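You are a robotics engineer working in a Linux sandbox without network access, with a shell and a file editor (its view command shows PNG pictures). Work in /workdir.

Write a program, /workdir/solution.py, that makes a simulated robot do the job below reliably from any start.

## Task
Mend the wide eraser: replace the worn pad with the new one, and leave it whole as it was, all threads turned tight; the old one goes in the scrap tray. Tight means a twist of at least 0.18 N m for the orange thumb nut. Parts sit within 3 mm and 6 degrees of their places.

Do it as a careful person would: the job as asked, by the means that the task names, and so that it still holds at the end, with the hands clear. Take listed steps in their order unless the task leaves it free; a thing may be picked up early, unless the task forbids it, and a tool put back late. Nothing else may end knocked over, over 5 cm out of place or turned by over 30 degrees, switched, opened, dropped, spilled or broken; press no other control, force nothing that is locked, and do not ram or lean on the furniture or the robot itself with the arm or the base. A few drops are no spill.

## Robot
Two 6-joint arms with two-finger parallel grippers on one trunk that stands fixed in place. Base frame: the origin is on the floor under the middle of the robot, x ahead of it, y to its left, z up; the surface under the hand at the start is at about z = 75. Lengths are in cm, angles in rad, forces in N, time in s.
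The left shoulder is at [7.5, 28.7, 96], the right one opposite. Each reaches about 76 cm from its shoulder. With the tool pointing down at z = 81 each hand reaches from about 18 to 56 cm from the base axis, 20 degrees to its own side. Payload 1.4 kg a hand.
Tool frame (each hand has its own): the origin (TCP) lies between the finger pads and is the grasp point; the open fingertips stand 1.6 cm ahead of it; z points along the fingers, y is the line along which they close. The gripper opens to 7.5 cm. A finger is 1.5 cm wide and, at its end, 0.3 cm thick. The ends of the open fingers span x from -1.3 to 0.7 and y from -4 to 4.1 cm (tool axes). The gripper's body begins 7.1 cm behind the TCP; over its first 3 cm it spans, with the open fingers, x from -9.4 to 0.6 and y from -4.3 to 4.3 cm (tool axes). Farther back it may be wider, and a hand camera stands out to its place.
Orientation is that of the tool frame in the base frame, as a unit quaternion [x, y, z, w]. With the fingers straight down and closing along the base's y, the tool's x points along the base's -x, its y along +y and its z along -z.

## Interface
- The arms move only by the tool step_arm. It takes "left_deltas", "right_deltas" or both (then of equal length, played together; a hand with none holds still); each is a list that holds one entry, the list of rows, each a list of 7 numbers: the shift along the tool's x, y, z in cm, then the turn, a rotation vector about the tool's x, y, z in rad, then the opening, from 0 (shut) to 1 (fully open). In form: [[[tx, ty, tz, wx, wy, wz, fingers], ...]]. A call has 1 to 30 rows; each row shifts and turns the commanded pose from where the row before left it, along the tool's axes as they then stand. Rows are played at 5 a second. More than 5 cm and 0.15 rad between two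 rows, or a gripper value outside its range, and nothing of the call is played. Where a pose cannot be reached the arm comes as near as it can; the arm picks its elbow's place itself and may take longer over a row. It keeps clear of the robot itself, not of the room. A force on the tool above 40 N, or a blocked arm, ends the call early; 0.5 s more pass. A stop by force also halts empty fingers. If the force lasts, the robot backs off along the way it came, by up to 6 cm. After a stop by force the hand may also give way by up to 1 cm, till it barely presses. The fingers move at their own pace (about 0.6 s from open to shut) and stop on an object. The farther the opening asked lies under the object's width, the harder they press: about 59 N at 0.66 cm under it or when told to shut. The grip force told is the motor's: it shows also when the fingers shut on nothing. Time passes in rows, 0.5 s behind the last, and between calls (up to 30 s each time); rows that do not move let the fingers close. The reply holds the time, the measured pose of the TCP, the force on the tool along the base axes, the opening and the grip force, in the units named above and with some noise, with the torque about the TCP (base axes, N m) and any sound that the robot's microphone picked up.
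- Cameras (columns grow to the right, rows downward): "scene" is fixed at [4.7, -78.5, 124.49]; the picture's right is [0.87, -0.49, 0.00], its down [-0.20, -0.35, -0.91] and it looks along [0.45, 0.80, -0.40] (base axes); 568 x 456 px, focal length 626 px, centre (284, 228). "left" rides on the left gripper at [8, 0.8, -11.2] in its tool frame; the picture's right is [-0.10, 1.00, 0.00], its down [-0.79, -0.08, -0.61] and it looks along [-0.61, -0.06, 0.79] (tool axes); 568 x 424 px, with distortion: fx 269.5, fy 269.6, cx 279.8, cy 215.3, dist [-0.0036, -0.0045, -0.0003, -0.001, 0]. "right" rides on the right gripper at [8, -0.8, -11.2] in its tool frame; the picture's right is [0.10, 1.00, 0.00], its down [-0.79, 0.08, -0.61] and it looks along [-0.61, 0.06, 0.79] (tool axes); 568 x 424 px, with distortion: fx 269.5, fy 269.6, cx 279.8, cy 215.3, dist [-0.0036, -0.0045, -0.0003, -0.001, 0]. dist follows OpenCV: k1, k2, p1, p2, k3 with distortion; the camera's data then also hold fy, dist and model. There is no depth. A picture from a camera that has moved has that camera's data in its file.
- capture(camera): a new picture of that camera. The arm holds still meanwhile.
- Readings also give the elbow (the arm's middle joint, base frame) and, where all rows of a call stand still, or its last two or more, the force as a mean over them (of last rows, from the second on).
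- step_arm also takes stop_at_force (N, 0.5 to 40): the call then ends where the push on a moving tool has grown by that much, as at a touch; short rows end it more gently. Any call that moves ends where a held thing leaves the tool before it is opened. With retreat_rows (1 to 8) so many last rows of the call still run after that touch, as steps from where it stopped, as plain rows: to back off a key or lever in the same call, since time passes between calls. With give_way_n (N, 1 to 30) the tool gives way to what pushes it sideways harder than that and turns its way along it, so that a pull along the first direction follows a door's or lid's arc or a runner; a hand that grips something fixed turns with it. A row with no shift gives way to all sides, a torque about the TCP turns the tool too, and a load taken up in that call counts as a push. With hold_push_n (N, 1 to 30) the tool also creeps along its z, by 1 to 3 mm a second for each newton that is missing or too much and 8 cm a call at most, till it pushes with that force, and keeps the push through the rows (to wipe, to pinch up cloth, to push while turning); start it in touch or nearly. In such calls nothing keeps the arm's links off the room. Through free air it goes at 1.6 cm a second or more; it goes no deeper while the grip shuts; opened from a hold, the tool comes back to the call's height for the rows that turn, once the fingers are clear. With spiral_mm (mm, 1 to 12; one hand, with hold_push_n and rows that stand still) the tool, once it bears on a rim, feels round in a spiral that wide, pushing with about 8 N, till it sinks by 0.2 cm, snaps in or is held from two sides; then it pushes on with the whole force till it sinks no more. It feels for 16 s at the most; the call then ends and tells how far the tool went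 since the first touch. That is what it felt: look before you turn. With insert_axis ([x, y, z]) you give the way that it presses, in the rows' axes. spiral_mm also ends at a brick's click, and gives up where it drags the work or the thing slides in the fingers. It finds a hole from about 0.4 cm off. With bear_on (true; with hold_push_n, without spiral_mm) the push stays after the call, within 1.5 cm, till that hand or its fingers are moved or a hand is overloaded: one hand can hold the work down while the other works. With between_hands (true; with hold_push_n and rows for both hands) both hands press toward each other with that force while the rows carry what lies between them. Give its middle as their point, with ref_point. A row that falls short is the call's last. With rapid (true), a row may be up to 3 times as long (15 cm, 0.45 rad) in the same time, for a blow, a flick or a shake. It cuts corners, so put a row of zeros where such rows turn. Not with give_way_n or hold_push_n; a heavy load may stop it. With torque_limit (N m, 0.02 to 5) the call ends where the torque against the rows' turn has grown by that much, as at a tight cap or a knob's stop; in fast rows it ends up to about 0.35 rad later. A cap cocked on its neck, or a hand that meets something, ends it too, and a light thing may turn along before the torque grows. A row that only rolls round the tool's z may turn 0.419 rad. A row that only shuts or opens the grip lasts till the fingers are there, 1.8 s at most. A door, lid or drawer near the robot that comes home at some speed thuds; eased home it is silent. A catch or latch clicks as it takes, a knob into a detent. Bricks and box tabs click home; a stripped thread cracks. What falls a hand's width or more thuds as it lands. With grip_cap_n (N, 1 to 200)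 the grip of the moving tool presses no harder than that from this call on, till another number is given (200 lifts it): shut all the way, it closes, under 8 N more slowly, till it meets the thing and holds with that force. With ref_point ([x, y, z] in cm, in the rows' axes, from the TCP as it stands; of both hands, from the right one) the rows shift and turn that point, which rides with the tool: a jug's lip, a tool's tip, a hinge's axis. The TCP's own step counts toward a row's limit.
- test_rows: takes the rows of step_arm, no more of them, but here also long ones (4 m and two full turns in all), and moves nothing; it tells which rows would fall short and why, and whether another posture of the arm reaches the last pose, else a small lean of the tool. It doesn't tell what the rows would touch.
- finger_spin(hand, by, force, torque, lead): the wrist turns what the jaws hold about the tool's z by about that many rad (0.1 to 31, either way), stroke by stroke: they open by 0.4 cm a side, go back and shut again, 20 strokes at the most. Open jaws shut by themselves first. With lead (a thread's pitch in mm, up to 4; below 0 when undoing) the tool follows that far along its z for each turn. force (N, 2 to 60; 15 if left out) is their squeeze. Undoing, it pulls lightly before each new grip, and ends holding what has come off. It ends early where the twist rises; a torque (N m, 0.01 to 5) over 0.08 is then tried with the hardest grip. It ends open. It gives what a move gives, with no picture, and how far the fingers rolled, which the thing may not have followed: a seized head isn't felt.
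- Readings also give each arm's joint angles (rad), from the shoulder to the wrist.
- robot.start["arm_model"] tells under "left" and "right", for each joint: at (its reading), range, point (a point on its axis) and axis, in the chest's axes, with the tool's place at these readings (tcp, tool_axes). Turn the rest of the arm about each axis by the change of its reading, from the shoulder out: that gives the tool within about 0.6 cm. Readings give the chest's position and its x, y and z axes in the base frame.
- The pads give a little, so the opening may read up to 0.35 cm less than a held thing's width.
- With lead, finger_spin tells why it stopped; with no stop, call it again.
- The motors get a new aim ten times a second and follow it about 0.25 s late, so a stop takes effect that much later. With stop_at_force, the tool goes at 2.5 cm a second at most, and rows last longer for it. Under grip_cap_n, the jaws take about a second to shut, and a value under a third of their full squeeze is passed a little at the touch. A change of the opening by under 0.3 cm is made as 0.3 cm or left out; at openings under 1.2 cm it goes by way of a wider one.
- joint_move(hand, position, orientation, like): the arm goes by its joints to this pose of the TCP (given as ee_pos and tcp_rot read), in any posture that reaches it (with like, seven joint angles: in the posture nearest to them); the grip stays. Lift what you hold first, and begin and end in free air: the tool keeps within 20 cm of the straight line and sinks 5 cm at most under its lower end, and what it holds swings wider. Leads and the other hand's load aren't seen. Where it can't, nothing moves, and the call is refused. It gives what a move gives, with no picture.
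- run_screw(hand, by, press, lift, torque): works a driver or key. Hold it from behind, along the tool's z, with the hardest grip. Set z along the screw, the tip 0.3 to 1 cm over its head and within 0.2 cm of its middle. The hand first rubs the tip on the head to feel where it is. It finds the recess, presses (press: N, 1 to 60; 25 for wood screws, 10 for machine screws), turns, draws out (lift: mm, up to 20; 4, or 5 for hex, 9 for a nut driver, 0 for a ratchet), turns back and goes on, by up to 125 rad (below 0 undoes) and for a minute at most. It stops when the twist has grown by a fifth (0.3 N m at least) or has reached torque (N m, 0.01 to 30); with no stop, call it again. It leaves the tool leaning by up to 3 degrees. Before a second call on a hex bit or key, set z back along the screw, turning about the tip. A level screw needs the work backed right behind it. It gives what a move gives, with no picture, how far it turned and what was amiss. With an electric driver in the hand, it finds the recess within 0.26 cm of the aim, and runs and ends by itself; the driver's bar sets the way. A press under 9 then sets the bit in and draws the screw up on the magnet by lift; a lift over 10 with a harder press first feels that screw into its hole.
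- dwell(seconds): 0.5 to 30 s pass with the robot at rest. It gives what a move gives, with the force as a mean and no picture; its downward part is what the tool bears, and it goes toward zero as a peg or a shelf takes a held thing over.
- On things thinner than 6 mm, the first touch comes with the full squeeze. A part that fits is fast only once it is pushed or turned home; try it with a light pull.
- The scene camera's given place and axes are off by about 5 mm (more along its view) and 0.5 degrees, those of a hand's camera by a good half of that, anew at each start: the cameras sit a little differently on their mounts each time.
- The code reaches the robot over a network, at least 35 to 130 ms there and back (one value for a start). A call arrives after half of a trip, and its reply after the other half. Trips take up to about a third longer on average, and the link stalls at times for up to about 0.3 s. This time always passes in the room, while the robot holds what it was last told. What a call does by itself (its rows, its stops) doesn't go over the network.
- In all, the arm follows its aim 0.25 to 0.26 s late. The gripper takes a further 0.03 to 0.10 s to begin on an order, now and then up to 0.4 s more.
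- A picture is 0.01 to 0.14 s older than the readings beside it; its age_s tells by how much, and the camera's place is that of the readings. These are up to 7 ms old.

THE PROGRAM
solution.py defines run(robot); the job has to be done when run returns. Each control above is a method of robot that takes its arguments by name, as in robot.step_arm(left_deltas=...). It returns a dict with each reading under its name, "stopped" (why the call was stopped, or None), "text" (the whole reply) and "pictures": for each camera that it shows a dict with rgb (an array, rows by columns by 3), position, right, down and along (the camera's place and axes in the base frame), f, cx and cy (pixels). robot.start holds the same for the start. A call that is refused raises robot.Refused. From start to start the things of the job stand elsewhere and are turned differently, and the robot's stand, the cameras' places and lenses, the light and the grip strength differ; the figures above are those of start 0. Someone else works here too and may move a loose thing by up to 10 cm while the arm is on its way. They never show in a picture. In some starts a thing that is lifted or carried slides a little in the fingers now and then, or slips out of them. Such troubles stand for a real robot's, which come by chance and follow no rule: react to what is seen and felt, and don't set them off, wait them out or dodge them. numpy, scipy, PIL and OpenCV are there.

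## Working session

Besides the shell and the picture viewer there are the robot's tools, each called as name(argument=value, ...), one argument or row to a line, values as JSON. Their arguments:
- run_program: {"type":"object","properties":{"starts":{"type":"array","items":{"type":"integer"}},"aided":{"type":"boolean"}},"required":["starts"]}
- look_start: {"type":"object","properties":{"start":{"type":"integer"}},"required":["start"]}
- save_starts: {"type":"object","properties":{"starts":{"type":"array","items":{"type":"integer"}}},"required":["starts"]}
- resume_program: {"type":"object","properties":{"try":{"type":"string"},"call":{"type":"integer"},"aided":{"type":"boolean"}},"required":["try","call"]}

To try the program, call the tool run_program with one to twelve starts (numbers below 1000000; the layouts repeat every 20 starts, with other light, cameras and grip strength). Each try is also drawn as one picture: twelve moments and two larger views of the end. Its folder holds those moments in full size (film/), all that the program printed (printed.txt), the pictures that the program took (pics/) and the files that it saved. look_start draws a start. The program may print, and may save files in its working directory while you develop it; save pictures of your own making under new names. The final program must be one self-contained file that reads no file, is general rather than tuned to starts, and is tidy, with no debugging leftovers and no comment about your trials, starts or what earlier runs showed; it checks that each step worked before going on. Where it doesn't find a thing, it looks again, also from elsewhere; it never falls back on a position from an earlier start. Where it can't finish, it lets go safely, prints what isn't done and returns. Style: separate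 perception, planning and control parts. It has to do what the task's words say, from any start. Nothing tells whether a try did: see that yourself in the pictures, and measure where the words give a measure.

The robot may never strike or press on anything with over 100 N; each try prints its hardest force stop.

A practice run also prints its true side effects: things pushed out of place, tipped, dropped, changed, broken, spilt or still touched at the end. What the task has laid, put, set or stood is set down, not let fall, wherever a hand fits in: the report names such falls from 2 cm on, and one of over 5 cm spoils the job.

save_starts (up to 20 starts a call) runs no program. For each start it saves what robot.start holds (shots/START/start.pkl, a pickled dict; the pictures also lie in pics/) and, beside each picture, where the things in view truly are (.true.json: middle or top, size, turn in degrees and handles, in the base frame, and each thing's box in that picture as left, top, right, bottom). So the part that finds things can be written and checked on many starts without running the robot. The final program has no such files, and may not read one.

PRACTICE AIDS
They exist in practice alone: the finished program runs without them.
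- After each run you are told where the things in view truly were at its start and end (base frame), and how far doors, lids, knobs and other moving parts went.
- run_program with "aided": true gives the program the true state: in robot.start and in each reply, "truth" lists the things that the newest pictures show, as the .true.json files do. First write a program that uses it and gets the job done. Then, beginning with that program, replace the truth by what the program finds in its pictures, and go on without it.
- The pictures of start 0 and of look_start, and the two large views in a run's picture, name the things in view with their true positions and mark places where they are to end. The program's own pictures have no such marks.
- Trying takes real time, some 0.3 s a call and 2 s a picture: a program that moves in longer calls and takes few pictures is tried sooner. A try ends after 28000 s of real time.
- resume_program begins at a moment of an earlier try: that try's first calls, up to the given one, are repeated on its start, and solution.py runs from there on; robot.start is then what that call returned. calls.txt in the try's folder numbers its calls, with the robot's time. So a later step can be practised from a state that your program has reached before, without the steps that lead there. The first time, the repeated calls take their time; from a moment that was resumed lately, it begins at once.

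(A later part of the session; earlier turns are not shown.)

```bash
cd /workdir/src; cat g_plan.py h_control.py
```

```text
# ======================================================================================
# Planning: room for the hands
# ======================================================================================

DOWN = np.diag([-1.0, 1.0, -1.0])
TILTS = (0.0, 0.17, 0.33, 0.48, 0.62, -0.17, -0.33)
JOINT_STIFFNESS = np.array([80.0, 80.0, 80.0, 10.0, 10.0, 10.0])
PRESS = 20.0
FINGERTIPS = np.array([(0.64, 0.0, 1.57), (-0.45, 0.0, 1.57)])


def facing(heading, tilt=0.0):
    """The tool's axes with the fingers down and the camera behind them, then tilted to point along heading."""
    return rot(Z * heading) @ rot(-Y * tilt) @ DOWN


def heading_of(tool):
    return np.arctan2(-tool[0, 1], tool[1, 1])


def bearing_of(side, point):
    way = point - arm_base(side)
    return np.arctan2(way[1], way[0])


def grip_on(kind, heading, tilt):
    """The tool's pose in the frame of a thing that it grips."""
    axes = facing(heading, tilt)
    pinch = axes @ [0.1 + 0.5 * tilt, 0.0, 1.2]
    return pose((-pinch[0], -pinch[1], kind.tip_height - (FINGERTIPS @ axes[2]).min()), axes)


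def opening_for(kind):
    return min(kind.across + 2.1, FULL_OPENING)


@functools.lru_cache(maxsize=None)
def hand_points(opening):
    """Points on the underside of the fingers, the gripper's body and the camera, in the tool's frame."""
    points = []
    for z in (1.57, 1.0, 0.35, -0.4, -1.2, -2.0, -3.0, -4.0, -5.5):
        wing = np.interp(z, (-5.5, -1.55, 0.35, 1.57), (-5.6, -2.8, -1.56, -0.45))
        thick = np.interp(z, (-5.5, -0.95, 1.57), (2.4, 0.7, 0.3))
        points += [(x, side * (opening / 2 + y), z) for x in np.linspace(wing, 0.7, 3) for y in (0, thick) for side in (1, -1)]
    points += itertools.product(np.linspace(-9.4, 0.8, 7), np.linspace(-4.5, 4.5, 6), [-6.9])
    points += itertools.product((5.5, 8.0, 10.5), (-2.8, 0.0, 2.8), (-9.6, -13.0))
    return np.array(points)


def underside(kind):
    """Points on the lower edges of a thing."""
    length, width = np.array(kind.size[:2]) / 2
    if kind.round:
        return length * Cylinder.fan(10)
    corners = np.array([(length, width, 0), (-length, width, 0), (-length, -width, 0), (length, -width, 0)])
    return np.vstack([corners, *(along_line(a, b, 0.9)[0] for a, b in zip(corners, np.roll(corners, 1, axis=0)))])


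class Terrain:
    """A map of how high things stand, each widened by spare.

    Beside the board it rises, most steeply behind it, to keep the hands off what stands there."""

    STEP, CORNER = 0.25, np.array([-4.0, -72.0])
    CELLS = CORNER + STEP * np.mgrid[:576, :352][::-1].transpose(1, 2, 0)

    def __init__(self, bodies, board, spare):
        self.heights = np.full(self.CELLS.shape[:2], BOARD_Z, np.float32)
        for solids, placed in bodies:
            for solid in solids:
                layer = np.zeros_like(self.heights)
                self.paint(layer, apply(placed, solid.corners), np.max)
                for hollow in solid.hollows:
                    self.paint(layer, apply(placed, hollow.corners), np.min)
                np.maximum(self.heights, layer, out=self.heights)
        reach = 2 * round(spare / self.STEP) + 1
        self.heights = cv2.dilate(self.heights, cv2.getStructuringElement(cv2.MORPH_ELLIPSE, (reach, reach)))
        if board is not None:
            along, across = np.moveaxis((self.CELLS - board[:2, 3]) @ board[:2, :2], -1, 0)
            behind = across * np.sign(board[0, 1]) - BOARD_SIZE[1] / 2
            aside = np.maximum(np.abs(along) - BOARD_SIZE[0] / 2, np.abs(across) - BOARD_SIZE[1] / 2)
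            rise = np.maximum(np.minimum(1.7 * (behind - 2), 28), np.minimum(0.6 * (aside - 2), 10))
            self.heights = np.maximum(self.heights, BOARD_Z + rise)

    def paint(self, layer, corners, pick):
        cells = np.round((corners[:, :2] - self.CORNER) / self.STEP).astype(np.int32)
        cv2.fillConvexPoly(layer, cv2.convexHull(cells), float(pick(corners[:, 2])))

    def headroom(self, poses, points):
        """For each pose, how far the lowest of points that ride on it is over what stands below."""
        moved = apply(poses, points)
        cells = np.clip(np.round((moved[..., :2] - self.CORNER) / self.STEP), 0, np.array(self.heights.shape[::-1]) - 1).astype(int)
        return (moved[..., 2] - self.heights[cells[..., 1], cells[..., 0]]).min(axis=-1)


def joint_slack(joints):
    return np.minimum(joints - JOINT_RANGE[:, 0], JOINT_RANGE[:, 1] - joints).min(axis=-1)


def pressing(side, joints, force):
    """The joint angles to ask for, so that the soft arm at joints bears straight down with a force."""
    drops = [(tool_at(side, joints + step) @ PINCH - tool_at(side, joints) @ PINCH)[2, 3] for step in 1e-5 * np.eye(6)]
    return joints - force * np.array(drops) / 1e-3 / JOINT_STIFFNESS


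# ======================================================================================
# Planning: which hand does what, and along which way
# ======================================================================================


@dataclass
class Move:
    """A hand, its grip on a thing, and the pose to which it brings the thing."""
    side: str
    grip: np.ndarray
    goal: np.ndarray


@dataclass
class Sweep:
    """The headings between which a hand can turn a nut."""
    side: str
    tilt: float
    low: float
    high: float


@dataclass
class Goals:
    """Poses that a thing may be brought to, with what speaks against each."""
    poses: np.ndarray
    costs: np.ndarray


class Planner:
    def __init__(self, world):
        self.world = world
        self.reserved = []

    def terrain(self, spare, *without, extra=()):
        return Terrain([*self.world.bodies(without, hands=False), *extra], self.world.board, spare)

    def strain(self, side, tools):
        """What speaks against each tool pose; infinite where the arm cannot take it."""
        joints, spare = self.world.estimate.true_joints(side, tools)
        slack = np.minimum(joint_slack(joints), spare / 6)
        camera = place_of(tools @ self.world.mounts[side])
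        cramped = np.maximum(20 - norm(camera[..., :2] * [1, 0.6], axis=-1), 0) / 5 + np.maximum(spare - 24, 0) / 8
        cost = 0.03 / np.maximum(slack, 0.01) + 0.1 * np.abs(joints[..., 5]) + cramped ** 2
        return np.where(slack > 0.04, cost, np.inf)

    def joints(self, side, tool):
        """The joint readings for a true tool pose; where the wrist lacks range the tool leans outward."""
        for _ in range(15):
            joints, spare = self.world.estimate.true_joints(side, tool)
            lack = max(joints[3] - JOINT_RANGE[3, 1] + 0.025, (0.2 - spare) / 10)
            if lack < 0.002:
                break
            axis = rot(Z * bearing_of(side, place_of(tool))) @ -Y
            tool = pose(place_of(tool), rot(axis * min(0.4 * lack, 0.08)) @ tool[:3, :3])
        return np.clip(joints, JOINT_RANGE[:, 0] + 0.02, JOINT_RANGE[:, 1] - 0.02)

    def glide(self, side, start, end, step, swing=0.12):
        """Poses from start to end, straight in space and turning the way that the wrist can."""
        change = joints_for(side, end)[0] - joints_for(side, start)[0]
        turned = SIDES[side] * (change[5] - change[0])
        turned += wrap(heading_of(end) - heading_of(start) - turned)
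        lean = rotvec((rot(Z * turned) @ start[:3, :3]).T @ end[:3, :3])
        way = place_of(end) - place_of(start)
        count = int(np.ceil(max(norm(way) / step, (abs(turned) + norm(lean)) / swing, 1e-6)))
        return np.array([pose(place_of(start) + s * way, rot(Z * s * turned) @ start[:3, :3] @ rot(s * lean))
                         for s in np.linspace(0, 1, count + 1)])

    def route(self, side, end, opening):
        """Poses that take the hand over all that stands on its way; what it carries is kept low."""
        start, load = self.world.tool(side), self.world.held_by(side)
        points = hand_points(round(opening, 1))
        if load:
            points = np.vstack([points, apply(load.placed, underside(load.kind))])
        line = self.glide(side, start, end, 1.3 if load else 3.5, 0.1 if load else 0.25)
        needed = (1.3 if load else 1.5) - self.terrain(1.3 if load else 2.5).headroom(line, points)
        if not load:
            needed = np.maximum(needed, BOARD_Z + 7.0 - apply(line, points)[..., 2].min(axis=1))
        heights = np.pad(line[:, 2, 3] + needed, 1, "edge")
        heights = np.max([heights[:-2], heights[1:-1], heights[2:], line[:, 2, 3] * (not load)], axis=0)
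        heights = np.minimum(np.maximum.accumulate(np.maximum(heights, [start[2, 3]] + [0] * (len(line) - 1))),
                             np.maximum.accumulate(np.maximum(heights[::-1], [end[2, 3]] + [0] * (len(line) - 1)))[::-1])
        line[:, 2, 3] = heights
        corners = [start, *line, end]
        return [tool for a, b in zip(corners, corners[1:]) if norm(a - b) > 0.01
                for tool in self.glide(side, a, b, 1.6 if load else 3.8, 0.3)[1:]]

    def rest_pose(self, side):
        return pose((23.0, 39.0 * SIDES[side], 100.0), facing(0.3 * SIDES[side]))

    def viewpoints(self, point, distance, sides):
        """Hands and poses from which a point shows clear of the fingers, the easiest first."""
        terrain, options = self.terrain(3.0), []
        for side, swing, tilt in itertools.product(sides, np.arange(-1.6, 1.7, 0.4), (0.0, 0.2, 0.4, -0.2)):
            axes = facing(bearing_of(side, point) + swing, tilt)
            tool = pose(point - axes @ apply(self.world.mounts[side], distance * unit(np.array([0, -0.3, 1])))[0], axes)
            tool[2, 3] = max(tool[2, 3], BOARD_Z + 10.0)
            cost = self.strain(side, tool) + abs(tilt)
            if np.isfinite(cost) and terrain.headroom(tool, hand_points(FULL_OPENING)) > 2.0:
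                options.append((cost, side, tool))
        return [option[1:] for option in sorted(options, key=lambda option: option[0])]

    def sweeps(self, nut):
        """Ways to turn a nut, those with the longest strokes first."""
        stud, terrain, options = place_of(self.world.eraser @ nut.seat), self.terrain(0.3, nut), []
        for side, tilt in itertools.product(SIDES, TILTS):
            headings = bearing_of(side, stud) + np.arange(-2.3, 2.35, 0.1)
            tools = np.array([pose(stud) @ grip_on(NUT, heading, tilt) for heading in headings])
            costs = self.strain(side, tools) + self.strain(side, raised(tools, 2.0))
            joints = self.world.estimate.true_joints(side, tools)[0]
            usable = [np.isfinite(cost) and room > 0 and joint_slack(pressing(side, angles, PRESS)) > 0.03
                      for cost, room, angles in zip(costs, terrain.headroom(tools, hand_points(4.4)), joints)]
            run = longest_run(usable)[1:-1]
            if len(run) > 6:
                low, high = headings[run[[0, -1]]]
                options.append((4 / (high - low) + 2 * abs(tilt) + 0.5 * np.median(costs[run]), Sweep(side, tilt, low, high)))
        return [sweep for _, sweep in sorted(options, key=lambda option: option[0])]

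    def effort(self, side, kind, tools, terrain):
        """What speaks against taking up or letting go of a thing with the tool at each of tools."""
        costs = self.strain(side, tools) + 0.5 * self.strain(side, raised(tools, 4.5))
        for opening in (kind.across, opening_for(kind)):
            usable = np.flatnonzero(np.isfinite(costs))
            costs[usable[terrain.headroom(tools[usable], hand_points(opening)) < -0.03]] = np.inf
        return costs

    @staticmethod
    def grips(kind, tilt):
        step = np.pi / 2 if kind.crosswise else kind.symmetry
        return np.array([grip_on(kind, heading, tilt) for heading in np.arange(0, 2 * np.pi - 0.01, step)])

    def moves(self, thing, goals):
        """Ways to bring a thing to one of goals, the easiest first."""
        start, terrain, options = self.world.pose_of(thing), self.terrain(0.35, thing), []
        if thing.holder in SIDES:
            takes = [(0.0, thing.holder, inv(thing.placed))]
        else:
            takes = []
            for side, tilt in itertools.product(SIDES, TILTS):
                grips = self.grips(thing.kind, tilt)
                costs = self.effort(side, thing.kind, start @ grips, terrain) + 2 * abs(tilt) + (tilt < 0) * 0.3
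                costs += [0.4 * (thing.kind.width_in(grip) != thing.kind.across) for grip in grips]
                takes += [(costs[k], side, grips[k]) for k in np.argsort(costs)[:3] if np.isfinite(costs[k])]
        for cost, side, grip in takes:
            costs = cost + goals.costs + self.effort(side, thing.kind, goals.poses @ grip, terrain)
            costs += 0.05 * np.arccos(np.clip(goals.poses[:, :3, 0] @ start[:3, 0], -1, 1))
            options += [(costs[k], Move(side, grip, goals.poses[k])) for k in np.argsort(costs)[:3] if np.isfinite(costs[k])]
        return [move for _, move in sorted(options, key=lambda option: option[0])]

    def seat_goals(self, thing):
        yaws = [0.0] if thing.kind is FRAME else np.arange(0, 2 * np.pi - 0.01, thing.kind.symmetry)
        poses = np.array([self.world.eraser @ thing.seat @ turn(Z * yaw) for yaw in yaws])
        return Goals(poses, np.zeros(len(poses)))

    def tray_goals(self):
        spots = list(itertools.product((-2.0, 0.0, 2.0), (-1.5, 0.0, 1.5), [TRAY_FLOOR], np.arange(12) * np.pi / 6))
        return Goals(np.array([self.world.tray.placed @ flat(*spot) for spot in spots]), 0.25 * norm(np.array(spots)[:, :2], axis=1))

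    def parking_goals(self, thing, within=16.0):
        """Free places on the board near a thing."""
        start, kind = self.world.pose_of(thing), thing.kind
        steps = np.arange(-within, within + 0.1, within / 8)
        yaws = np.arange(-0.9, 1.0, 0.3) if kind is FRAME else np.arange(-6, 6) * np.pi / 6
        turned = np.array([flat(*start[:2, 3], BOARD_Z, yaw_of(start) + yaw) for yaw in yaws])
        shifts = np.array([shift(x, y) for x, y in itertools.product(steps, steps)])
        poses = (shifts[:, None] @ turned).reshape(-1, 4, 4)
        costs = 0.06 * norm(shifts[:, :2, 3], axis=1)[:, None] + (0.8 if kind is FRAME else 0.0) * np.abs(yaws)
        reserved = self.reserved if kind is not FRAME else ()
        free = self.terrain(1.4 if kind is FRAME else 2.4, thing, extra=reserved).headroom(poses, underside(kind)) > -0.1
        free &= self.world.over_edge(apply(poses, underside(kind))).max(axis=1) < (-1.0 if kind is FRAME else -3.0)
        for pad in (other for other in self.world.things if other is not thing and other.holder == "board"):
            if pad.kind in (NEW_PAD, WORN_PAD):
                free &= norm(apply(poses, underside(kind))[..., :2] - pad.placed[:2, 3], axis=-1).min(axis=1) > 5.0
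        return Goals(poses[free], costs.ravel()[free])

    def relay_goals(self, thing, goals):
        """Places on the board from which some hand can bring a thing on to goals."""
        places, terrain = self.parking_goals(thing, 28.0), self.terrain(0.35, thing)
        onward = np.full(len(places.poses), np.inf)
        for side, tilt in itertools.product(SIDES, TILTS[:4]):
            for grip in self.grips(thing.kind, tilt)[::6 if thing.kind.round else 1]:
                last = (goals.costs + self.effort(side, thing.kind, goals.poses @ grip, terrain)).min() + 2 * tilt
                if np.isfinite(last):
                    onward = np.minimum(onward, last + self.effort(side, thing.kind, places.poses @ grip, terrain))
        return Goals(places.poses, 0.3 * places.costs + onward)

    def reserve_for(self, thing):
        """Keep a parking place free for a thing that comes off later."""
        self.reserved = [(thing.kind.solids(), move.goal) for move in self.moves(thing, self.parking_goals(thing))[:1]]


def longest_run(flags):
    """The indices of the longest unbroken series of true flags."""
    runs = [list(group) for flag, group in itertools.groupby(range(len(flags)), lambda k: bool(flags[k])) if flag]
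    return np.array(max(runs, key=len, default=[]), int)


# ======================================================================================
# Control: one arm
# ======================================================================================


class Setback(Exception):
    """A step did not work out; it may be tried anew."""


class Arm:
    """Moves one hand to poses that it is truly to have.

    A slight shake of the joints frees them from their friction, so that they end where they are sent."""

    SHAKE = np.array([0.6, 1.0, -0.8, 0.8, 0.8, 0.8]) / 1000
    SETTLING = (9, -9, 7, -5, 0)

    def __init__(self, planner, side):
        self.planner, self.world, self.link, self.side = planner, planner.world, planner.world.link, side
        self.aim, self.jaws = self.link.reading(side), FULL_OPENING
        self.fell_short = False

    @property
    def tool(self):
        return self.world.tool(self.side)

    @property
    def opening(self):
        return self.link.read(self.side, "opening")

    def joints(self, tool):
        return self.planner.joints(self.side, tool)

    def miss(self, tool):
        return norm(place_of(self.tool @ PINCH) - place_of(tool @ PINCH))

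    def rows(self, steps, stretch):
        """Rows for steps, which are joint angles (None to stay) with an opening, and the pose they end at."""
        rows, last = [], self.aim
        for joints, jaws in steps:
            end = last if joints is None else tool_at(self.side, joints)
            twist = to_twist(inv(last) @ end)
            count = int(max(norm(twist[:3]) / 4.9, norm(twist[3:]) / 0.145) / stretch) + 1
            poses = [between(last, end, k / count) for k in range(count + 1)]
            rows += [[*to_twist(inv(a) @ b).round(6).tolist(), jaws / FULL_OPENING] for a, b in zip(poses, poses[1:])]
            last = end
        return rows, last

    def reaches(self, angles):
        """For each of some sets of joint angles, whether the robot finds nothing of itself in the way."""
        lead = np.linspace(joints_for(self.side, self.aim)[0], angles[0], 5)[1:-1]
        rows, _ = self.rows([(joints, self.jaws) for joints in [*lead, *angles]], 100)
        short = re.search(r"fall short: row ([\d, ]+)", self.link.ask("test_rows", **{f"{self.side}_deltas": [rows]}))
        numbers = re.findall(r"\d+", short[1]) if short else []
        return np.array([str(len(lead) + k + 1) not in numbers for k in range(len(angles))])

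    def can_take(self, tool):
        return self.reaches([self.joints(raised(tool, height)) for height in (2.0, -0.7)]).all()

    def play(self, steps, **options):
        """Command steps; tells whether they ran to their end without meeting the torque limit."""
        rows, self.aim = self.rows(steps, 3 if options.get("rapid") else 1)
        self.fell_short = False
        for first in range(0, len(rows), 30):
            reply = self.link.call("step_arm", **{f"{self.side}_deltas": [rows[first:first + 30]]}, **options)
            self.fell_short = "out of reach" in reply["text"]
            if reply["stopped"] or self.fell_short:
                self.aim = self.link.reading(self.side)
                break
        self.jaws = steps[-1][1]
        self.check_hold()
        if reply["stopped"] and "torque" not in reply["stopped"]:
            raise Setback(f"the {self.side} hand was stopped: {reply['stopped']}")
        return not reply["stopped"]

    def check_hold(self):
        thing = self.world.held_by(self.side)
        if thing and (self.opening < 0.6 * thing.kind.across or "left the tool" in (self.link.reply["stopped"] or "")):
            self.world.lose(thing)
            raise Setback(f"the {thing.kind.name} slipped out of the fingers")

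    def follow(self, path, shakes, jaws=None):
        """Go along poses with a shake for each; shakes that are left over are done at the last pose."""
        angles = [self.joints(tool) for tool in path]
        angles += angles[-1:] * (len(shakes) - len(path))
        openings = [self.jaws if jaws is None or k < len(path) // 2 else jaws for k in range(len(angles))]
        self.play([(joints + shake * self.SHAKE, opening) for joints, shake, opening in zip(angles, shakes, openings)])

    def recentre(self):
        """In free air, what is left between command and reading is mostly an error of the command."""
        reading = self.link.reading(self.side)
        self.aim = between(self.aim, reading, 0.6 if norm(place_of(self.aim) - place_of(reading)) < 0.25 else 0.85)

    def travel(self, end, jaws=None):
        """Go through free air, over all that stands in the way."""
        for _ in range(2):
            path = self.planner.route(self.side, end, max(self.opening, jaws or 0)) or [end]
            self.follow(path, [0] * len(path) + list(self.SETTLING), jaws)
            self.recentre()
            if not self.fell_short or self.miss(end) < 1.0:
                return
        raise Setback(f"the {self.side} hand cannot reach where it should")

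    def settle(self, end, step=0.8):
        """Go straight to a pose nearby, in free air."""
        path = self.planner.glide(self.side, self.tool, end, step)[1:]
        self.follow(path, [5 * (-1) ** k for k in range(len(path) - 1, 0, -1)] + list(self.SETTLING))
        self.recentre()

    def creep(self, end, step=0.4):
        """Go straight and slowly toward a pose that may lie a little beyond what the hand meets."""
        path = self.planner.glide(self.side, self.tool, end, step)[1:]
        self.follow(path, [6 * (-1) ** k for k in range(len(path), 0, -1)] + [5, -3, 0])

    def rise(self, height):
        path = self.planner.glide(self.side, self.tool, raised(self.tool, height), 1.2)[1:]
        self.follow(path, [0] * len(path))

    def set_jaws(self, opening, squeeze=200.0):
        self.play([(None, opening)], grip_cap_n=squeeze)

    def rest(self):
        if self.miss(self.planner.rest_pose(self.side)) > 5:
            self.travel(self.planner.rest_pose(self.side), FULL_OPENING)
```

```bash
cd /workdir/src; cat i_skills.py j_nuts.py
```

```text
# ======================================================================================
# Control: looking for things, taking them up and putting them down
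# ======================================================================================

HOVER = 4.5
PECKS = np.array([(0, 0), (1, 0), (-1, 0), (0, 1), (0, -1), (2, 0), (-2, 0), (1.3, 1.3), (-1.3, -1.3), (1.3, -1.3), (-1.3, 1.3)])


class Handler:
    """Handles the things with both hands, and looks before and after each step."""

    def __init__(self, world):
        self.world, self.planner = world, Planner(world)
        self.arms = {side: Arm(self.planner, side) for side in SIDES}

    def use(self, side):
        """One arm, once the other is out of its way."""
        for other in self.arms.values():
            if other.side != side:
                other.rest()
        return self.arms[side]

    def viewings(self, point, distance, count):
        """Take pictures of a point from up to count different sides, and pause after each."""
        used, laden = [], [side for side in SIDES if self.world.held_by(side)]
        for side, tool in self.planner.viewpoints(point, distance, laden or SIDES):
            if len(used) < count and all(abs(wrap(heading_of(tool) - heading)) > 0.7 for heading in used):
                arm = self.use(side)
                if arm.can_take(tool):
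                    used.append(heading_of(tool))
                    arm.travel(tool, None if laden else FULL_OPENING)
                    self.world.look(side)
                    yield

    def shows(self, thing):
        """Whether the newest picture shows a thing, or with BODY the eraser; what it shows is taken in."""
        if thing is BODY or thing.holder == "eraser":
            return self.world.eraser_in_view
        return self.world.follow(thing)

    def find(self, thing):
        """Look for a thing where it last was, and then all over the board."""
        last = self.world.eraser if thing is BODY else thing.placed
        spots = [] if last is None else [(np.array([*last[:2, 3], BOARD_Z]), 24.0, 2)]
        spots += [(apply(self.world.board, (along, 0, 0))[0], 32.0, 2) for along in (-12, 12, -28, 28, 0)]
        for spot in spots:
            if any(self.shows(thing) for _ in self.viewings(*spot)):
                return
        raise Setback(f"the {(thing if thing is BODY else thing.kind).name} is nowhere to be seen")

    def sight(self, arm, thing):
        """Look at a thing that should be in view."""
        self.world.look(arm.side)
        if self.shows(thing):
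            return
        if thing is BODY or thing.holder == "eraser":
            self.world.eraser_known = False
            raise Setback("the eraser is not where it was")
        self.world.lose(thing)
        raise Setback(f"the {thing.kind.name} is not where it was")

    def hover(self, arm, thing, tool_for, jaws=None):
        """Bring the hand to a pose that is tied to a thing, and look whether that is still where it was."""
        planned = tool_for()
        arm.travel(planned, jaws)
        self.sight(arm, thing)
        change = to_twist(inv(planned) @ tool_for())
        if norm(change[:3]) > 2.5 or norm(change[3:]) > 0.2:
            raise Setback("a thing lies elsewhere than was planned for")

    def align(self, arm, thing, tool_for, within, tries):
        for _ in range(tries):
            if arm.miss(tool_for()) < within:
                return
            arm.settle(tool_for())
            self.sight(arm, thing)

    def choose(self, thing, goals):
        """The easiest way to bring a thing to one of goals that the robot can take, or None."""
        for move in self.planner.moves(thing, goals)[:12]:
            arm = self.use(move.side)
            if arm.can_take(self.world.pose_of(thing) @ move.grip) and arm.can_take(move.goal @ move.grip):
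                return move
        return None

    def pick(self, thing, move):
        arm, kind = self.use(move.side), thing.kind

        def grip(height=0.0):
            return raised(self.world.pose_of(thing) @ move.grip, height)

        self.hover(arm, thing, lambda: grip(HOVER), opening_for(kind))
        self.align(arm, thing, lambda: grip(HOVER), 0.6, 2)
        self.align(arm, thing, grip, 0.11, 3)
        lift = 1.5 if thing.holder == "board" else max(self.entry(thing) - thing.placed[2, 3], 1.0) + 1.2
        arm.set_jaws(0.0, kind.squeeze)
        if not -0.45 < arm.opening - kind.width_in(move.grip) < 0.25:
            arm.set_jaws(opening_for(kind))
            raise Setback(f"the fingers did not get the {kind.name}")
        self.world.grasped(thing, move.side, move.grip)
        self.world.look(move.side)
        self.world.estimate.loosen_eraser(0.1, 0.008)
        arm.creep(raised(arm.tool, lift))
        self.world.look(move.side)

    def let_go(self, arm, thing, holder, placed, doubt=None):
        thing.put(holder, placed, doubt)
        arm.set_jaws(opening_for(thing.kind))
        arm.rise(HOVER)

    def put(self, thing, move, base=None):
        """Set the held thing down on the board, or in base."""
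        arm = self.arms[move.side]
        within_base = move.goal if base is None else inv(base.placed) @ move.goal

        def tool(height):
            return raised((within_base if base is None else base.placed @ within_base) @ inv(thing.placed), height)

        if base is None:
            arm.travel(tool(1.4))
            self.world.look(move.side)
        else:
            self.hover(arm, base, lambda: tool(HOVER))
        arm.creep(tool(-0.4 if base is None else -0.7), 0.5)
        landed = self.world.pose_of(thing)
        self.let_go(arm, thing, "board", flat(*landed[:2, 3], move.goal[2, 3], yaw_of(landed)), ON_BOARD)
        self.world.look(move.side)
        if not self.world.follow(thing):
            self.world.lose(thing)

    @staticmethod
    def entry(thing):
        """The height over the eraser's underside at which a part first meets what takes it."""
        return FRAME_SEAT if thing.kind in (NEW_PAD, WORN_PAD) else STUD_TOP

    def insert(self, thing, move):
        """Lower the held part into its seat; where it lands on the rim it is lifted and tried a little aside."""
        arm, world, entry = self.arms[move.side], self.world, self.entry(thing)
        seat = NUT_FREE if thing.kind is NUT else thing.seat[2, 3]
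        yaw = yaw_of(inv(world.eraser) @ move.goal)
        yaw = yaw if thing.kind.round else np.pi * round(yaw / np.pi)

        def tool(height, aside=(0, 0)):
            aimed = world.eraser @ flat(thing.seat[0, 3], 0, height, yaw) @ inv(thing.placed)
            return pose(rot(Z * heading_of(aimed)) @ [*aside, 0]) @ aimed

        def height():
            return (inv(world.eraser) @ world.pose_of(thing))[2, 3]

        self.hover(arm, BODY, lambda: tool(STUD_TOP + 1.2))
        self.align(arm, BODY, lambda: tool(STUD_TOP + 0.6), 0.07, 2)
        for aside in PECKS * (0.11 if entry < STUD_TOP else 0.17):
            self.align(arm, BODY, lambda: tool(entry + 0.55, aside), 0.05, 3)
            for depth in sorted({max(entry - 1.1, seat - 0.45), seat - 0.45}, reverse=True):
                if height() > depth + 0.5:
                    arm.creep(tool(depth, aside), 0.35)
                if height() > depth + 0.68:
                    break
            world.estimate.loosen_eraser(0.1, 0.008)
            self.sight(arm, BODY)
            if height() < seat + 0.22:
                return self.let_go(arm, thing, "eraser", shift(thing.seat[0, 3], 0, seat))
            arm.creep(raised(arm.tool, entry + 0.8 - height()))
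            world.estimate.loosen_eraser(0.1, 0.008)
            self.sight(arm, BODY)
        raise Setback(f"the {thing.kind.name} did not go into its seat")

    def sits(self, thing):
        """Whether a part is seen in its place on the eraser; if it lies askew, that is noted."""
        off = self.world.offset_from_seat(thing)
        if not is_slight(off):
            for _ in self.viewings(place_of(self.world.pose_of(thing)), 19.0, 2):
                again = self.world.offset_from_seat(thing)
                off = off if again is None else again
                if is_slight(off):
                    break
        if off is None:
            self.world.lose(thing)
        elif not is_slight(off):
            thing.placed = thing.placed @ off
        return is_slight(off)


def is_slight(off):
    return off is not None and norm(off[:2, 3]) < 0.28 and abs(off[2, 3]) < 0.22 and tilt_of(off) < 0.09


# ======================================================================================
# Control: turning the nuts
# ======================================================================================

TURNS_TO_FREE = (NUT_FREE - NUT_SEAT) / THREAD_PITCH
TWIST_AIM, TWIST_ENOUGH = 0.27, 0.21
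WRIST_DRAG = 0.16
NUT_JAWS, NUT_PINCH = 4.4, 2.2


class Spanner:
    """Turns one nut with one hand, stroke by stroke.

    Wherever the nut resists, the hand bears down on it so that the eraser does not turn along."""

    def __init__(self, handler, nut):
        self.handler, self.world, self.nut = handler, handler.world, nut
        self.sweep = self.arm = None
        self.choose_sweep(SIDES)
        for share in (0.85, 0.5, 0.15):
            heading = self.sweep.low + share * (self.sweep.high - self.sweep.low)
            handler.hover(self.arm, nut, lambda: self.tool(heading, HOVER), NUT_JAWS)
        self.choose_sweep([self.arm.side])

    def choose_sweep(self, sides):
        for self.sweep in self.handler.planner.sweeps(self.nut):
            if self.sweep.side in sides:
                self.arm = self.handler.use(self.sweep.side)
                headings = np.linspace(self.sweep.low - 0.1, self.sweep.high + 0.1, 24)
                clear = [self.arm.reaches([self.joints(heading, press) for heading in headings]) for press in (0, 1.15 * PRESS)]
                run = headings[longest_run(clear[0] & clear[1])]
                if len(run) and run[-1] - run[0] > 0.8:
                    self.sweep.low, self.sweep.high = run[0] + 0.1, run[-1] - 0.1
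                    return
        raise Setback("no hand can turn the nut")

    def tool(self, heading, height=0.0):
        return pose(place_of(self.world.pose_of(self.nut)) + Z * height) @ grip_on(NUT, heading, self.sweep.tilt)

    def joints(self, heading, press=0.0):
        return pressing(self.arm.side, self.arm.joints(self.tool(heading)), press)

    def arc(self, start, end, step):
        return np.linspace(start, end, int(np.ceil(abs(end - start) / step)) + 1)[1:]

    def come_down(self, heading):
        self.handler.hover(self.arm, self.nut, lambda: self.tool(heading, 2.5), NUT_JAWS)
        self.handler.align(self.arm, self.nut, lambda: self.tool(heading), 0.11, 3)

    def note_turn(self, by):
        height = np.clip(self.nut.placed[2, 3] + THREAD_PITCH * by / (2 * np.pi), NUT_SEAT, NUT_FREE)
        self.nut.placed = shift(self.nut.seat[0, 3], 0, height)

    def swing_back(self, start, end):
        """Open, roll the hand from one heading to another, and see where the eraser is now."""
        back = [self.joints(heading) for heading in self.arc(start, end, 0.38)] or [self.joints(end)]
        back += [back[-1] + shake * Arm.SHAKE for shake in Arm.SETTLING]
        self.arm.play([(None, NUT_JAWS), *((joints, NUT_JAWS) for joints in back)], rapid=True)
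        self.arm.recentre()
        self.world.estimate.loosen_eraser(0.2, 0.02)
        self.handler.sight(self.arm, self.nut)
        self.handler.align(self.arm, self.nut, lambda: self.tool(end), 0.25, 2)

    def spin(self, by):
        """Turn the loose nut in quick strokes; the hand begins at the sweep's near end."""
        start, far = (self.sweep.low, self.sweep.high) if by > 0 else (self.sweep.high, self.sweep.low)
        count = int(np.ceil(by / (far - start)))
        for _ in range(count):
            end, press = start + by / count, 0.0 if by > 0 else 3.0
            stroke = [self.joints(heading, press) for heading in self.arc(start, end, 0.38)]
            self.arm.play([(joints, NUT_PINCH) for joints in [None, *stroke, self.joints(end)]], rapid=True)
            if self.arm.fell_short or abs(self.arm.opening - NUT.across) > 0.45:
                self.arm.set_jaws(NUT_JAWS)
                raise Setback("a stroke at the nut went amiss")
            self.note_turn(end - start)
            self.swing_back(end, start)

    def bear_down(self, heading, press):
        self.arm.set_jaws(0.0)
        if abs(self.arm.opening - NUT.across) > 0.45:
            self.arm.set_jaws(NUT_JAWS)
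            raise Setback("the fingers did not get the nut")
        self.arm.play([(self.joints(heading, share * press), 0.0) for share in (0.3, 0.6, 0.85, 1.0)])

    def turn_pressed(self, start, end, press):
        """Returns the twist that the wrist then exerts, from how far it lags behind its command."""
        self.arm.play([(self.joints(heading, press), 0.0) for heading in self.arc(start, end, 0.11)])
        side, reading = self.arm.side, self.world.link.reading(self.arm.side)
        if self.arm.fell_short:
            self.arm.aim = tool_at(side, pressing(side, joints_for(side, reading)[0], press))
            self.ease(press)
            self.arm.set_jaws(NUT_JAWS)
            raise Setback("a stroke at the nut went amiss")
        self.note_turn(end - start)
        lag = joints_for(side, self.arm.aim)[0] - joints_for(side, reading)[0]
        held = pressing(side, joints_for(side, reading)[0], press) - joints_for(side, reading)[0]
        return -SIDES[side] * (lag - held)[5] * JOINT_STIFFNESS[5] / -self.arm.tool[2, 2]

    def ease(self, press):
        """Take twist and weight off the nut; returns the heading at which the hand then stands."""
        joints = joints_for(self.arm.side, self.world.link.reading(self.arm.side))[0]
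        self.arm.play([(pressing(self.arm.side, joints, share * press), 0.0) for share in (1.0, 0.6, 0.3, 0.0, -0.1)])
        middle = (self.sweep.low + self.sweep.high) / 2
        return middle + wrap(heading_of(self.arm.tool) - middle)

    def undo(self):
        low, high = self.sweep.low, self.sweep.high
        self.come_down(low)
        turns_left = (NUT_FREE - self.nut.placed[2, 3]) / THREAD_PITCH
        for _ in range(int(np.ceil(0.8 / (high - low))) if turns_left > TURNS_TO_FREE - 0.2 else 0):
            self.bear_down(low, 0.8 * PRESS)
            self.turn_pressed(low, min(low + 1.0, high), 0.8 * PRESS)
            self.swing_back(self.ease(0.8 * PRESS), low)
        self.spin(2 * np.pi * (turns_left + 0.6))
        self.arm.rise(2.5)

    def do_up(self):
        """Run the nut down and tighten it; returns the twist that it has taken."""
        self.come_down(self.sweep.high)
        turns_left = (self.nut.placed[2, 3] - NUT_SEAT) / THREAD_PITCH
        if turns_left > 1.2:
            self.spin(-2 * np.pi * (turns_left - 1.0))
        twist = self.tighten(PRESS)
        self.arm.rise(HOVER)
        return twist

    def tighten(self, press):
        """Turn on in short steps till the twist has risen enough over the wrist's own drag."""
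        drags, twist, seated_for, turned = [], 0.0, 0.0, 0.0
        while twist < TWIST_AIM and seated_for < 0.75 and turned < 6 * np.pi:
            heading = self.sweep.high
            self.bear_down(heading, press)
            while twist < TWIST_AIM and seated_for < 0.75 and heading > self.sweep.low + 0.02:
                step = min(0.07 if twist > 0.08 else 0.22, heading - self.sweep.low)
                drags.append(-self.turn_pressed(heading, heading - step, press))
                twist = drags[-1] - min(np.median(drags), WRIST_DRAG)
                seated_for = seated_for + step if twist > 0.08 else 0.0
                heading, turned = heading - step, turned + step
            heading = self.ease(press)
            self.swing_back(heading, self.sweep.high if twist < TWIST_AIM else heading)
        return twist
```

```bash
cd /workdir/src; cat k_job.py; cd ../dev; cat tail.py full.py lg2.py build.py sub.py
```

```text
# ======================================================================================
# The job
# ======================================================================================

ATTEMPTS = 7


class Job:
    """Takes the eraser apart, changes the pad and builds it up again."""

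    def __init__(self, robot):
        self.world = World(Link(robot))
        self.handler = Handler(self.world)
        self.planner = self.handler.planner

    def steps(self):
        world, ends = self.world, ("first", "second")
        steps = [("find the eraser, the new pad and the tray", self.survey)]
        for end, nut, washer in zip(ends, world.nuts, world.washers):
            steps += [(f"undo the {end} nut", self.undo, nut), (f"take off the {end} nut", self.park, nut),
                      (f"take off the {end} washer", self.park, washer)]
        steps += [("take off the frame", self.park, world.frame), ("put the worn pad in the scrap tray", self.scrap),
                  ("seat the new pad", self.seat, world.new_pad), ("check the outer pads", self.check_outer_pads),
                  ("put on the frame", self.seat, world.frame)]
        for end, nut, washer in list(zip(ends, world.nuts, world.washers))[::-1]:
            steps += [(f"put on the {end} washer", self.seat, washer), (f"put on the {end} nut", self.seat, nut),
                      (f"tighten the {end} nut", self.tighten, nut)]
        return steps + [("check the mended eraser", self.inspect)]

    def run(self):
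        steps = self.steps()
        while steps and self.persist(*steps[0]):
            steps.pop(0)
        self.leave()
        print("Not done: " + "; ".join(step[0] for step in steps) if steps else "The eraser is mended.")

    def persist(self, name, step, *arguments):
        for _ in range(ATTEMPTS):
            try:
                step(*arguments)
                return True
            except (Setback, self.world.link.robot.Refused) as setback:
                print(f"While trying to {name}: {setback}.")
        return False

    def find_lost(self):
        if not self.world.eraser_known:
            self.handler.find(BODY)
        for thing in self.world.things:
            if thing.holder is None:
                self.handler.find(thing)

    def survey(self):
        world = self.world
        for camera in (*SIDES, "scene"):
            world.look(camera)
            world.map_board()
            for thing in (world.tray, world.new_pad):
                if world.eraser_known and thing.holder is None:
                    world.follow(thing)
        if not world.eraser_known:
            self.handler.find(BODY)
        for thing in (world.new_pad, world.tray):
            thing.doubt = JUST_FOUND
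            self.handler.find(thing)
            world.map_board()
        self.planner.reserve_for(world.frame)

    def undo(self, nut):
        self.find_lost()
        Spanner(self.handler, nut).undo()
        self.world.look(self.world.eye)
        off = self.world.offset_from_seat(nut)
        if off is not None and off[2, 3] < -0.25:
            nut.placed = raised(nut.placed, max(off[2, 3], NUT_SEAT - NUT_FREE))
            raise Setback("the nut has not risen")

    def take_up(self, thing, goals_for):
        """Get a thing into a hand that can bring it to one of its goals, by way of the board if need be."""
        for _ in range(3):
            self.find_lost()
            goals = goals_for(thing)
            move = self.handler.choose(thing, goals)
            stopover = None if move else self.handler.choose(thing, self.planner.relay_goals(thing, goals))
            if not move and not stopover:
                break
            if thing.holder not in SIDES:
                self.handler.pick(thing, move or stopover)
            if move:
                return move
            self.handler.put(thing, stopover)
        raise Setback(f"no hand can bring the {thing.kind.name} to its place")

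    def park(self, thing):
        self.find_lost()
        if thing.holder != "board":
            self.handler.put(thing, self.take_up(thing, self.planner.parking_goals))

    def scrap(self):
        world, pad = self.world, self.world.worn_pad
        self.find_lost()
        if not world.in_tray(pad):
            self.handler.put(pad, self.take_up(pad, lambda _: self.planner.tray_goals()), world.tray)
        if not world.in_tray(pad):
            raise Setback("the worn pad is not seen in the tray")

    def seat(self, thing):
        self.handler.insert(thing, self.take_up(thing, self.planner.seat_goals))
        self.world.look(self.world.eye)
        if not self.handler.sits(thing):
            raise Setback(f"the {thing.kind.name} does not sit right")

    def check_outer_pads(self):
        for pad in self.world.outer_pads:
            if pad.holder != "eraser" or not self.handler.sits(pad):
                self.seat(pad)

    def tighten(self, nut):
        self.find_lost()
        twist = Spanner(self.handler, nut).do_up()
        self.world.look(self.world.eye)
        off = self.world.offset_from_seat(nut)
        if off is not None and off[2, 3] > 0.25:
            nut.placed = raised(nut.placed, min(off[2, 3], NUT_FREE - NUT_SEAT))
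            raise Setback("the nut has not gone down")
        if twist < TWIST_ENOUGH:
            raise Setback(f"the nut has taken only {twist:.2f} N m")
        nut.seated()

    def inspect(self):
        world = self.world
        unseen = [*world.nuts, world.frame, world.new_pad, *world.outer_pads]
        for part in (world.new_pad, *world.nuts):
            for _ in self.handler.viewings(place_of(world.pose_of(part)), 19.0, 2):
                unseen = [thing for thing in unseen if not is_slight(world.offset_from_seat(thing))]
                if not unseen:
                    return
        raise Setback(f"the {unseen[0].kind.name} is not seen in its place")

    def leave(self):
        """Set down what a hand still holds, and take both hands away."""
        for side, arm in self.handler.arms.items():
            thing = self.world.held_by(side)
            if thing:
                self.persist(f"set down the {thing.kind.name}", self.park, thing)
            self.persist(f"take the {side} hand away", arm.rest)


def run(robot):
    Job(robot).run()


# ---------------------------------------------------------------- development tail
import os, pickle, sys, time, traceback
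np.set_printoptions(precision=2, suppress=True, linewidth=200)
START = int(os.getcwd().split('start')[-1].split('_')[0]) if 'start' in os.getcwd() else -1
_LOG = None
def say(*a):
    print(*a, file=_LOG, flush=True)
class Proxy:
    def __init__(s, robot):
        global _LOG
        _LOG = open('log.txt', 'w')
        s._r = robot; s.start = robot.start; s.Refused = robot.Refused; s.f = open('log.pkl', 'wb'); s.n = -1; s.truth = robot.start.get('truth'); s.t = 0
        s.keep('start', {}, robot.start)
    def keep(s, name, k, r):
        s.n += 1
        q = dict(r)
        if 'pictures' in q:
            q['pictures'] = {c: {**P, 'rgb': cv2.imencode('.png', P['rgb'], [cv2.IMWRITE_PNG_COMPRESSION, 1])[1]} for c, P in r['pictures'].items()}
        pickle.dump((name, k, q), s.f); s.f.flush()
    def note(s, name, data):
        pickle.dump((name, s.n, data), s.f); s.f.flush()
    def __getattr__(s, name):
        def f(**k):
            r = getattr(s._r, name)(**k)
            if r.get('truth'): s.truth = r['truth']
            s.t = r.get('t', s.t)
            s.keep(name, k, r)
            if name != 'capture':
                notes = [l for l in r['text'].split('\n') if not l.startswith(('t:', 'chest', 'left_', 'right_', 'left joints', 'right joints'))]
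                if notes and (name != 'test_rows' or 'short' in r['text']): say('  #%d %s:' % (s.n, name), ' | '.join(notes)[:400])
            return r
        return f
    def things(s, name): return [t for t in s.truth or () if t['name'] == name and 'centre' in t]
def snapshot(w):
    return dict(x=w.estimate.state.copy(), P=w.estimate.doubt.copy(), last=dict(w.estimate.last_seen), things=[(t.holder, t.placed, t.doubt) for t in w.things],
                board=w.board, known=w.eraser_known, tints=dict(w.tints), mounts=dict(w.mounts), grasps=dict(w.grasps),
                reply={k: v for k, v in w.link.reply.items() if k not in ('pictures', 'truth', 'arm_model')})
_study = World.study
def study(w, camera, picture):
    r = w.link.robot
    r.note('before', snapshot(w)); t0 = time.process_time(); w._fits = []
    _study(w, camera, picture)
    r.note('after', snapshot(w))
    b = r.things('wide eraser body'); E = w.eraser
    say('  #%d t%.0f look %s %s E %.2f %.2f %.1f' % (r.n, r.t, camera, w.eraser_in_view, E[0, 3], E[1, 3], np.degrees(yaw_of(E))),
        'true', b and (b[0]['centre'][:2], b[0]['yaw']), ' '.join(w._fits[:5]), 'cpu %.1f' % (time.process_time() - t0))
World.study = study
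_match = World.match
def match(w, *a, **k):
    m = _match(w, *a, **k)
    getattr(w, '_fits', []).append('%.2f/%d' % (m.fit.score, m.fit.support))
    return m
World.match = match
NAMES = {'nut': 'orange thumb nut', 'washer': 'thick brass washer', 'frame': 'pad frame', 'new pad': 'new pad', 'worn pad': 'worn pad', 'scrap tray': 'scrap tray'}
def truth_of(w, thing):
    r = w.link.robot; T = r.things(NAMES[thing.kind.name]) + (r.things('outer felt pad') if thing.kind is NEW_PAD else [])
    if not T or thing.placed is None: return None
    p = place_of(w.pose_of(thing)); t = min(T, key=lambda t: norm(np.array(t['centre'][:2]) - p[:2])); b = r.things('wide eraser body')
    s = 'true %s yaw %s tilt %s z %.1f' % (t['centre'][:2], t['yaw'], t['tilt'], t['foot_top_z'][0] - BOARD_Z)
    if b:
        y = np.radians(b[0]['yaw']); y = yaw_of(w.eraser) + wrap(y - yaw_of(w.eraser), np.pi)
        s += ' rel %s' % apply(inv(flat(*b[0]['centre'][:2], 0, y)), t['centre'])[0, :2]
    return s
def where(w, thing):
    if thing.placed is None: return 'nowhere'
    P = w.pose_of(thing); rel = inv(w.eraser) @ P
    return '%s est %s rel %s yaw %.1f tilt %.1f %s' % (thing.holder, place_of(P)[:2], place_of(rel), np.degrees(yaw_of(rel)), np.degrees(tilt_of(rel)), truth_of(w, thing))
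def traced(cls, name, before=None, after=None):
    f = getattr(cls, name)
    def g(s, *a, **k):
        if before: say(before(s, *a, **k))
        r = f(s, *a, **k)
        if after:
            m = after(s, r, *a, **k)
            if m: say(m)
        return r
    setattr(cls, name, g)
def mv(m): return '%s tilt %.2f hd %.2f goal %s' % (m.side, np.arccos(-m.grip[2, 2]), heading_of(m.goal @ m.grip), place_of(m.goal))
traced(Job, 'persist', lambda s, name, *a: '== #%d t%.0f %s' % (s.world.link.robot.n, s.world.link.robot.t, name))
traced(Handler, 'pick', lambda s, t, m: ' pick %s %s' % (t.kind.name, mv(m)), lambda s, r, t, m: ' picked o %.2f %s' % (s.arms[m.side].opening, where(s.world, t)))
traced(Handler, 'put', None, lambda s, r, t, *a: ' put %s' % where(s.world, t))
traced(Handler, 'insert', None, lambda s, r, t, *a: ' inserted')
traced(Handler, 'find', lambda s, t: ' find %s' % (t if t is BODY else t.kind).name)
traced(World, 'follow', None, lambda s, r, t: '   follow %s %s %s | %s' % (t.kind.name, r, ' '.join(s._fits[-3:]), where(s, t)))
traced(World, 'offset_from_seat', None, lambda s, r, t: '   offset %s %s %s %s' % (t.kind.name, s._fits[-1], None if r is None else to_twist(r), truth_of(s, t)))
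traced(World, 'study', None, lambda s, r, c, p: s.held_by(c) and '     held %s' % where(s, s.held_by(c)))
traced(Spanner, 'choose_sweep', None, lambda s, r, *a: ' %s %.2f %.2f..%.2f' % (s.sweep.side, s.sweep.tilt, s.sweep.low, s.sweep.high))
traced(Spanner, 'turn_pressed', None, lambda s, r, a, b, p: '   pressed %.2f->%.2f twist %.3f T %.2f F %.0f' % (a, b, r, s.world.link.read(s.arm.side, 'torque')[2], s.world.link.read(s.arm.side, 'wrist_force')[2]))
traced(Spanner, 'tighten', None, lambda s, r, p: ' TWIST %.3f' % r)
traced(Arm, 'creep', None, lambda s, r, e, *a: '   #%d crept miss %s F %s' % (s.link.robot.n, place_of(s.tool) - place_of(e), s.link.read(s.side, 'wrist_force')))
_print = print
def print(*a, **k):
    _print(*a, **k)
    if 'file' not in k: say('!!', *a)
def run(robot):
    robot = Proxy(robot)
    try: Job(robot).run()
    except Exception: say(traceback.format_exc()); _print(traceback.format_exc()[-400:])
from lg import *
def loadlog(n,s):
    L=[];S={};f=open(glob.glob('/workdir/runs/%03d_start%d/log.pkl'%(n,s))[0],'rb')
    while True:
        try: e=pickle.load(f)
        except Exception: break
        if isinstance(e[1],int): S.setdefault((e[0],e[1]),[]).append(e[2])
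        else: L.append(e)
    return L,S
def picture(L,i,cam=None):
    P=L[i][2]['pictures'];cam=cam or list(P)[0];return cam,{**P[cam],'rgb':cv2.imdecode(P[cam]['rgb'],1)}
class Fake:
    def __init__(s,L): s.start={**L[0][2],'pictures':{c:picture(L,0,c)[1] for c in L[0][2]['pictures']}}
def restore(w,sn):
    w.estimate.state,w.estimate.doubt,w.estimate.last_seen=sn['x'].copy(),sn['P'].copy(),dict(sn['last'])
    for t,a in zip(w.things,sn['things']): t.put(*a)
    w.board,w.eraser_known,w.tints,w.mounts,w.grasps,w.link.reply=sn['board'],sn['known'],dict(sn['tints']),dict(sn['mounts']),dict(sn['grasps']),sn['reply']
    return w
def sheet(L,idx,cols,scale=1,crop=None,out='/workdir/v/a.png'):
    ims=[]
    for i in idx:
        if i>=len(L) or L[i][0]!='capture': continue
        cam,P=picture(L,i);im=P['rgb'][:,:,::-1];im=cv2.convertScaleAbs(im,alpha=100/im.mean())
        if crop: im=im[crop[1]:crop[3],crop[0]:crop[2]]
        ims.append(lab(cv2.resize(im,None,fx=scale,fy=scale,interpolation=cv2.INTER_CUBIC if scale>=1 else cv2.INTER_AREA),'%d %s'%(i,cam)))
    mont(ims,cols,out)
def truths(L,i,name): return [t for t in L[i][2].get('truth',()) if t['name']==name and 'centre' in t]
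import glob,sys
src=''.join(open(f).read() for f in sorted(glob.glob('/workdir/src/[a-z]_*.py')))
for f in sys.argv[1:]: src+=open('/workdir/dev/'+f).read()
compile(src,'solution.py','exec')
open('/workdir/solution.py','w').write(src);print(len(src.split('\n')),'lines')
def sub(p,a,b):
    p='/workdir/src/'+p;s=open(p).read();assert s.count(a)==1,(p,a,s.count(a));open(p,'w').write(s.replace(a,b))
```

```bash
cd /workdir/runs/016_start0; wc log.txt; grep -n "==\|!!" log.txt | head -60; cat printed.txt | head -30
```

```text
  488  9869 52873 log.txt
1:== #0 t0 find the eraser, the new pad and the tray
16:== #14 t23 undo the first nut
45:== #82 t150 take off the first nut
63:== #102 t177 take off the first washer
79:== #118 t198 undo the second nut
106:== #182 t324 take off the second nut
124:== #202 t350 take off the second washer
142:== #222 t375 take off the frame
158:== #238 t399 put the worn pad in the scrap tray
173:!! While trying to put the worn pad in the scrap tray: the scrap tray is not where it was.
188:== #268 t442 seat the new pad
340:!! While trying to seat the new pad: the new pad did not go into its seat.
372:!! While trying to seat the new pad: the new pad is nowhere to be seen.
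381:!! While trying to seat the new pad: the new pad is not where it was.
407:!! While trying to seat the new pad: the new pad is nowhere to be seen.
433:!! While trying to seat the new pad: the new pad is nowhere to be seen.
459:!! While trying to seat the new pad: the new pad is nowhere to be seen.
485:!! While trying to seat the new pad: the new pad is nowhere to be seen.
486:== #632 t984 take the left hand away
487:== #633 t989 take the right hand away
488:!! Not done: seat the new pad; check the outer pads; put on the frame; put on the second washer; put on the second nut; tighten the second nut; put on the first washer; put on the first nut; tighten the first nut; check the mended eraser
While trying to put the worn pad in the scrap tray: the scrap tray is not where it was.
While trying to seat the new pad: the new pad did not go into its seat.
While trying to seat the new pad: the new pad is nowhere to be seen.
While trying to seat the new pad: the new pad is not where it was.
While trying to seat the new pad: the new pad is nowhere to be seen.
While trying to seat the new pad: the new pad is nowhere to be seen.
While trying to seat the new pad: the new pad is nowhere to be seen.
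While trying to seat the new pad: the new pad is nowhere to be seen.
Not done: seat the new pad; check the outer pads; put on the frame; put on the second washer; put on the second nut; tighten the second nut; put on the first washer; put on the first nut; tighten the first nut; check the mended eraser
```

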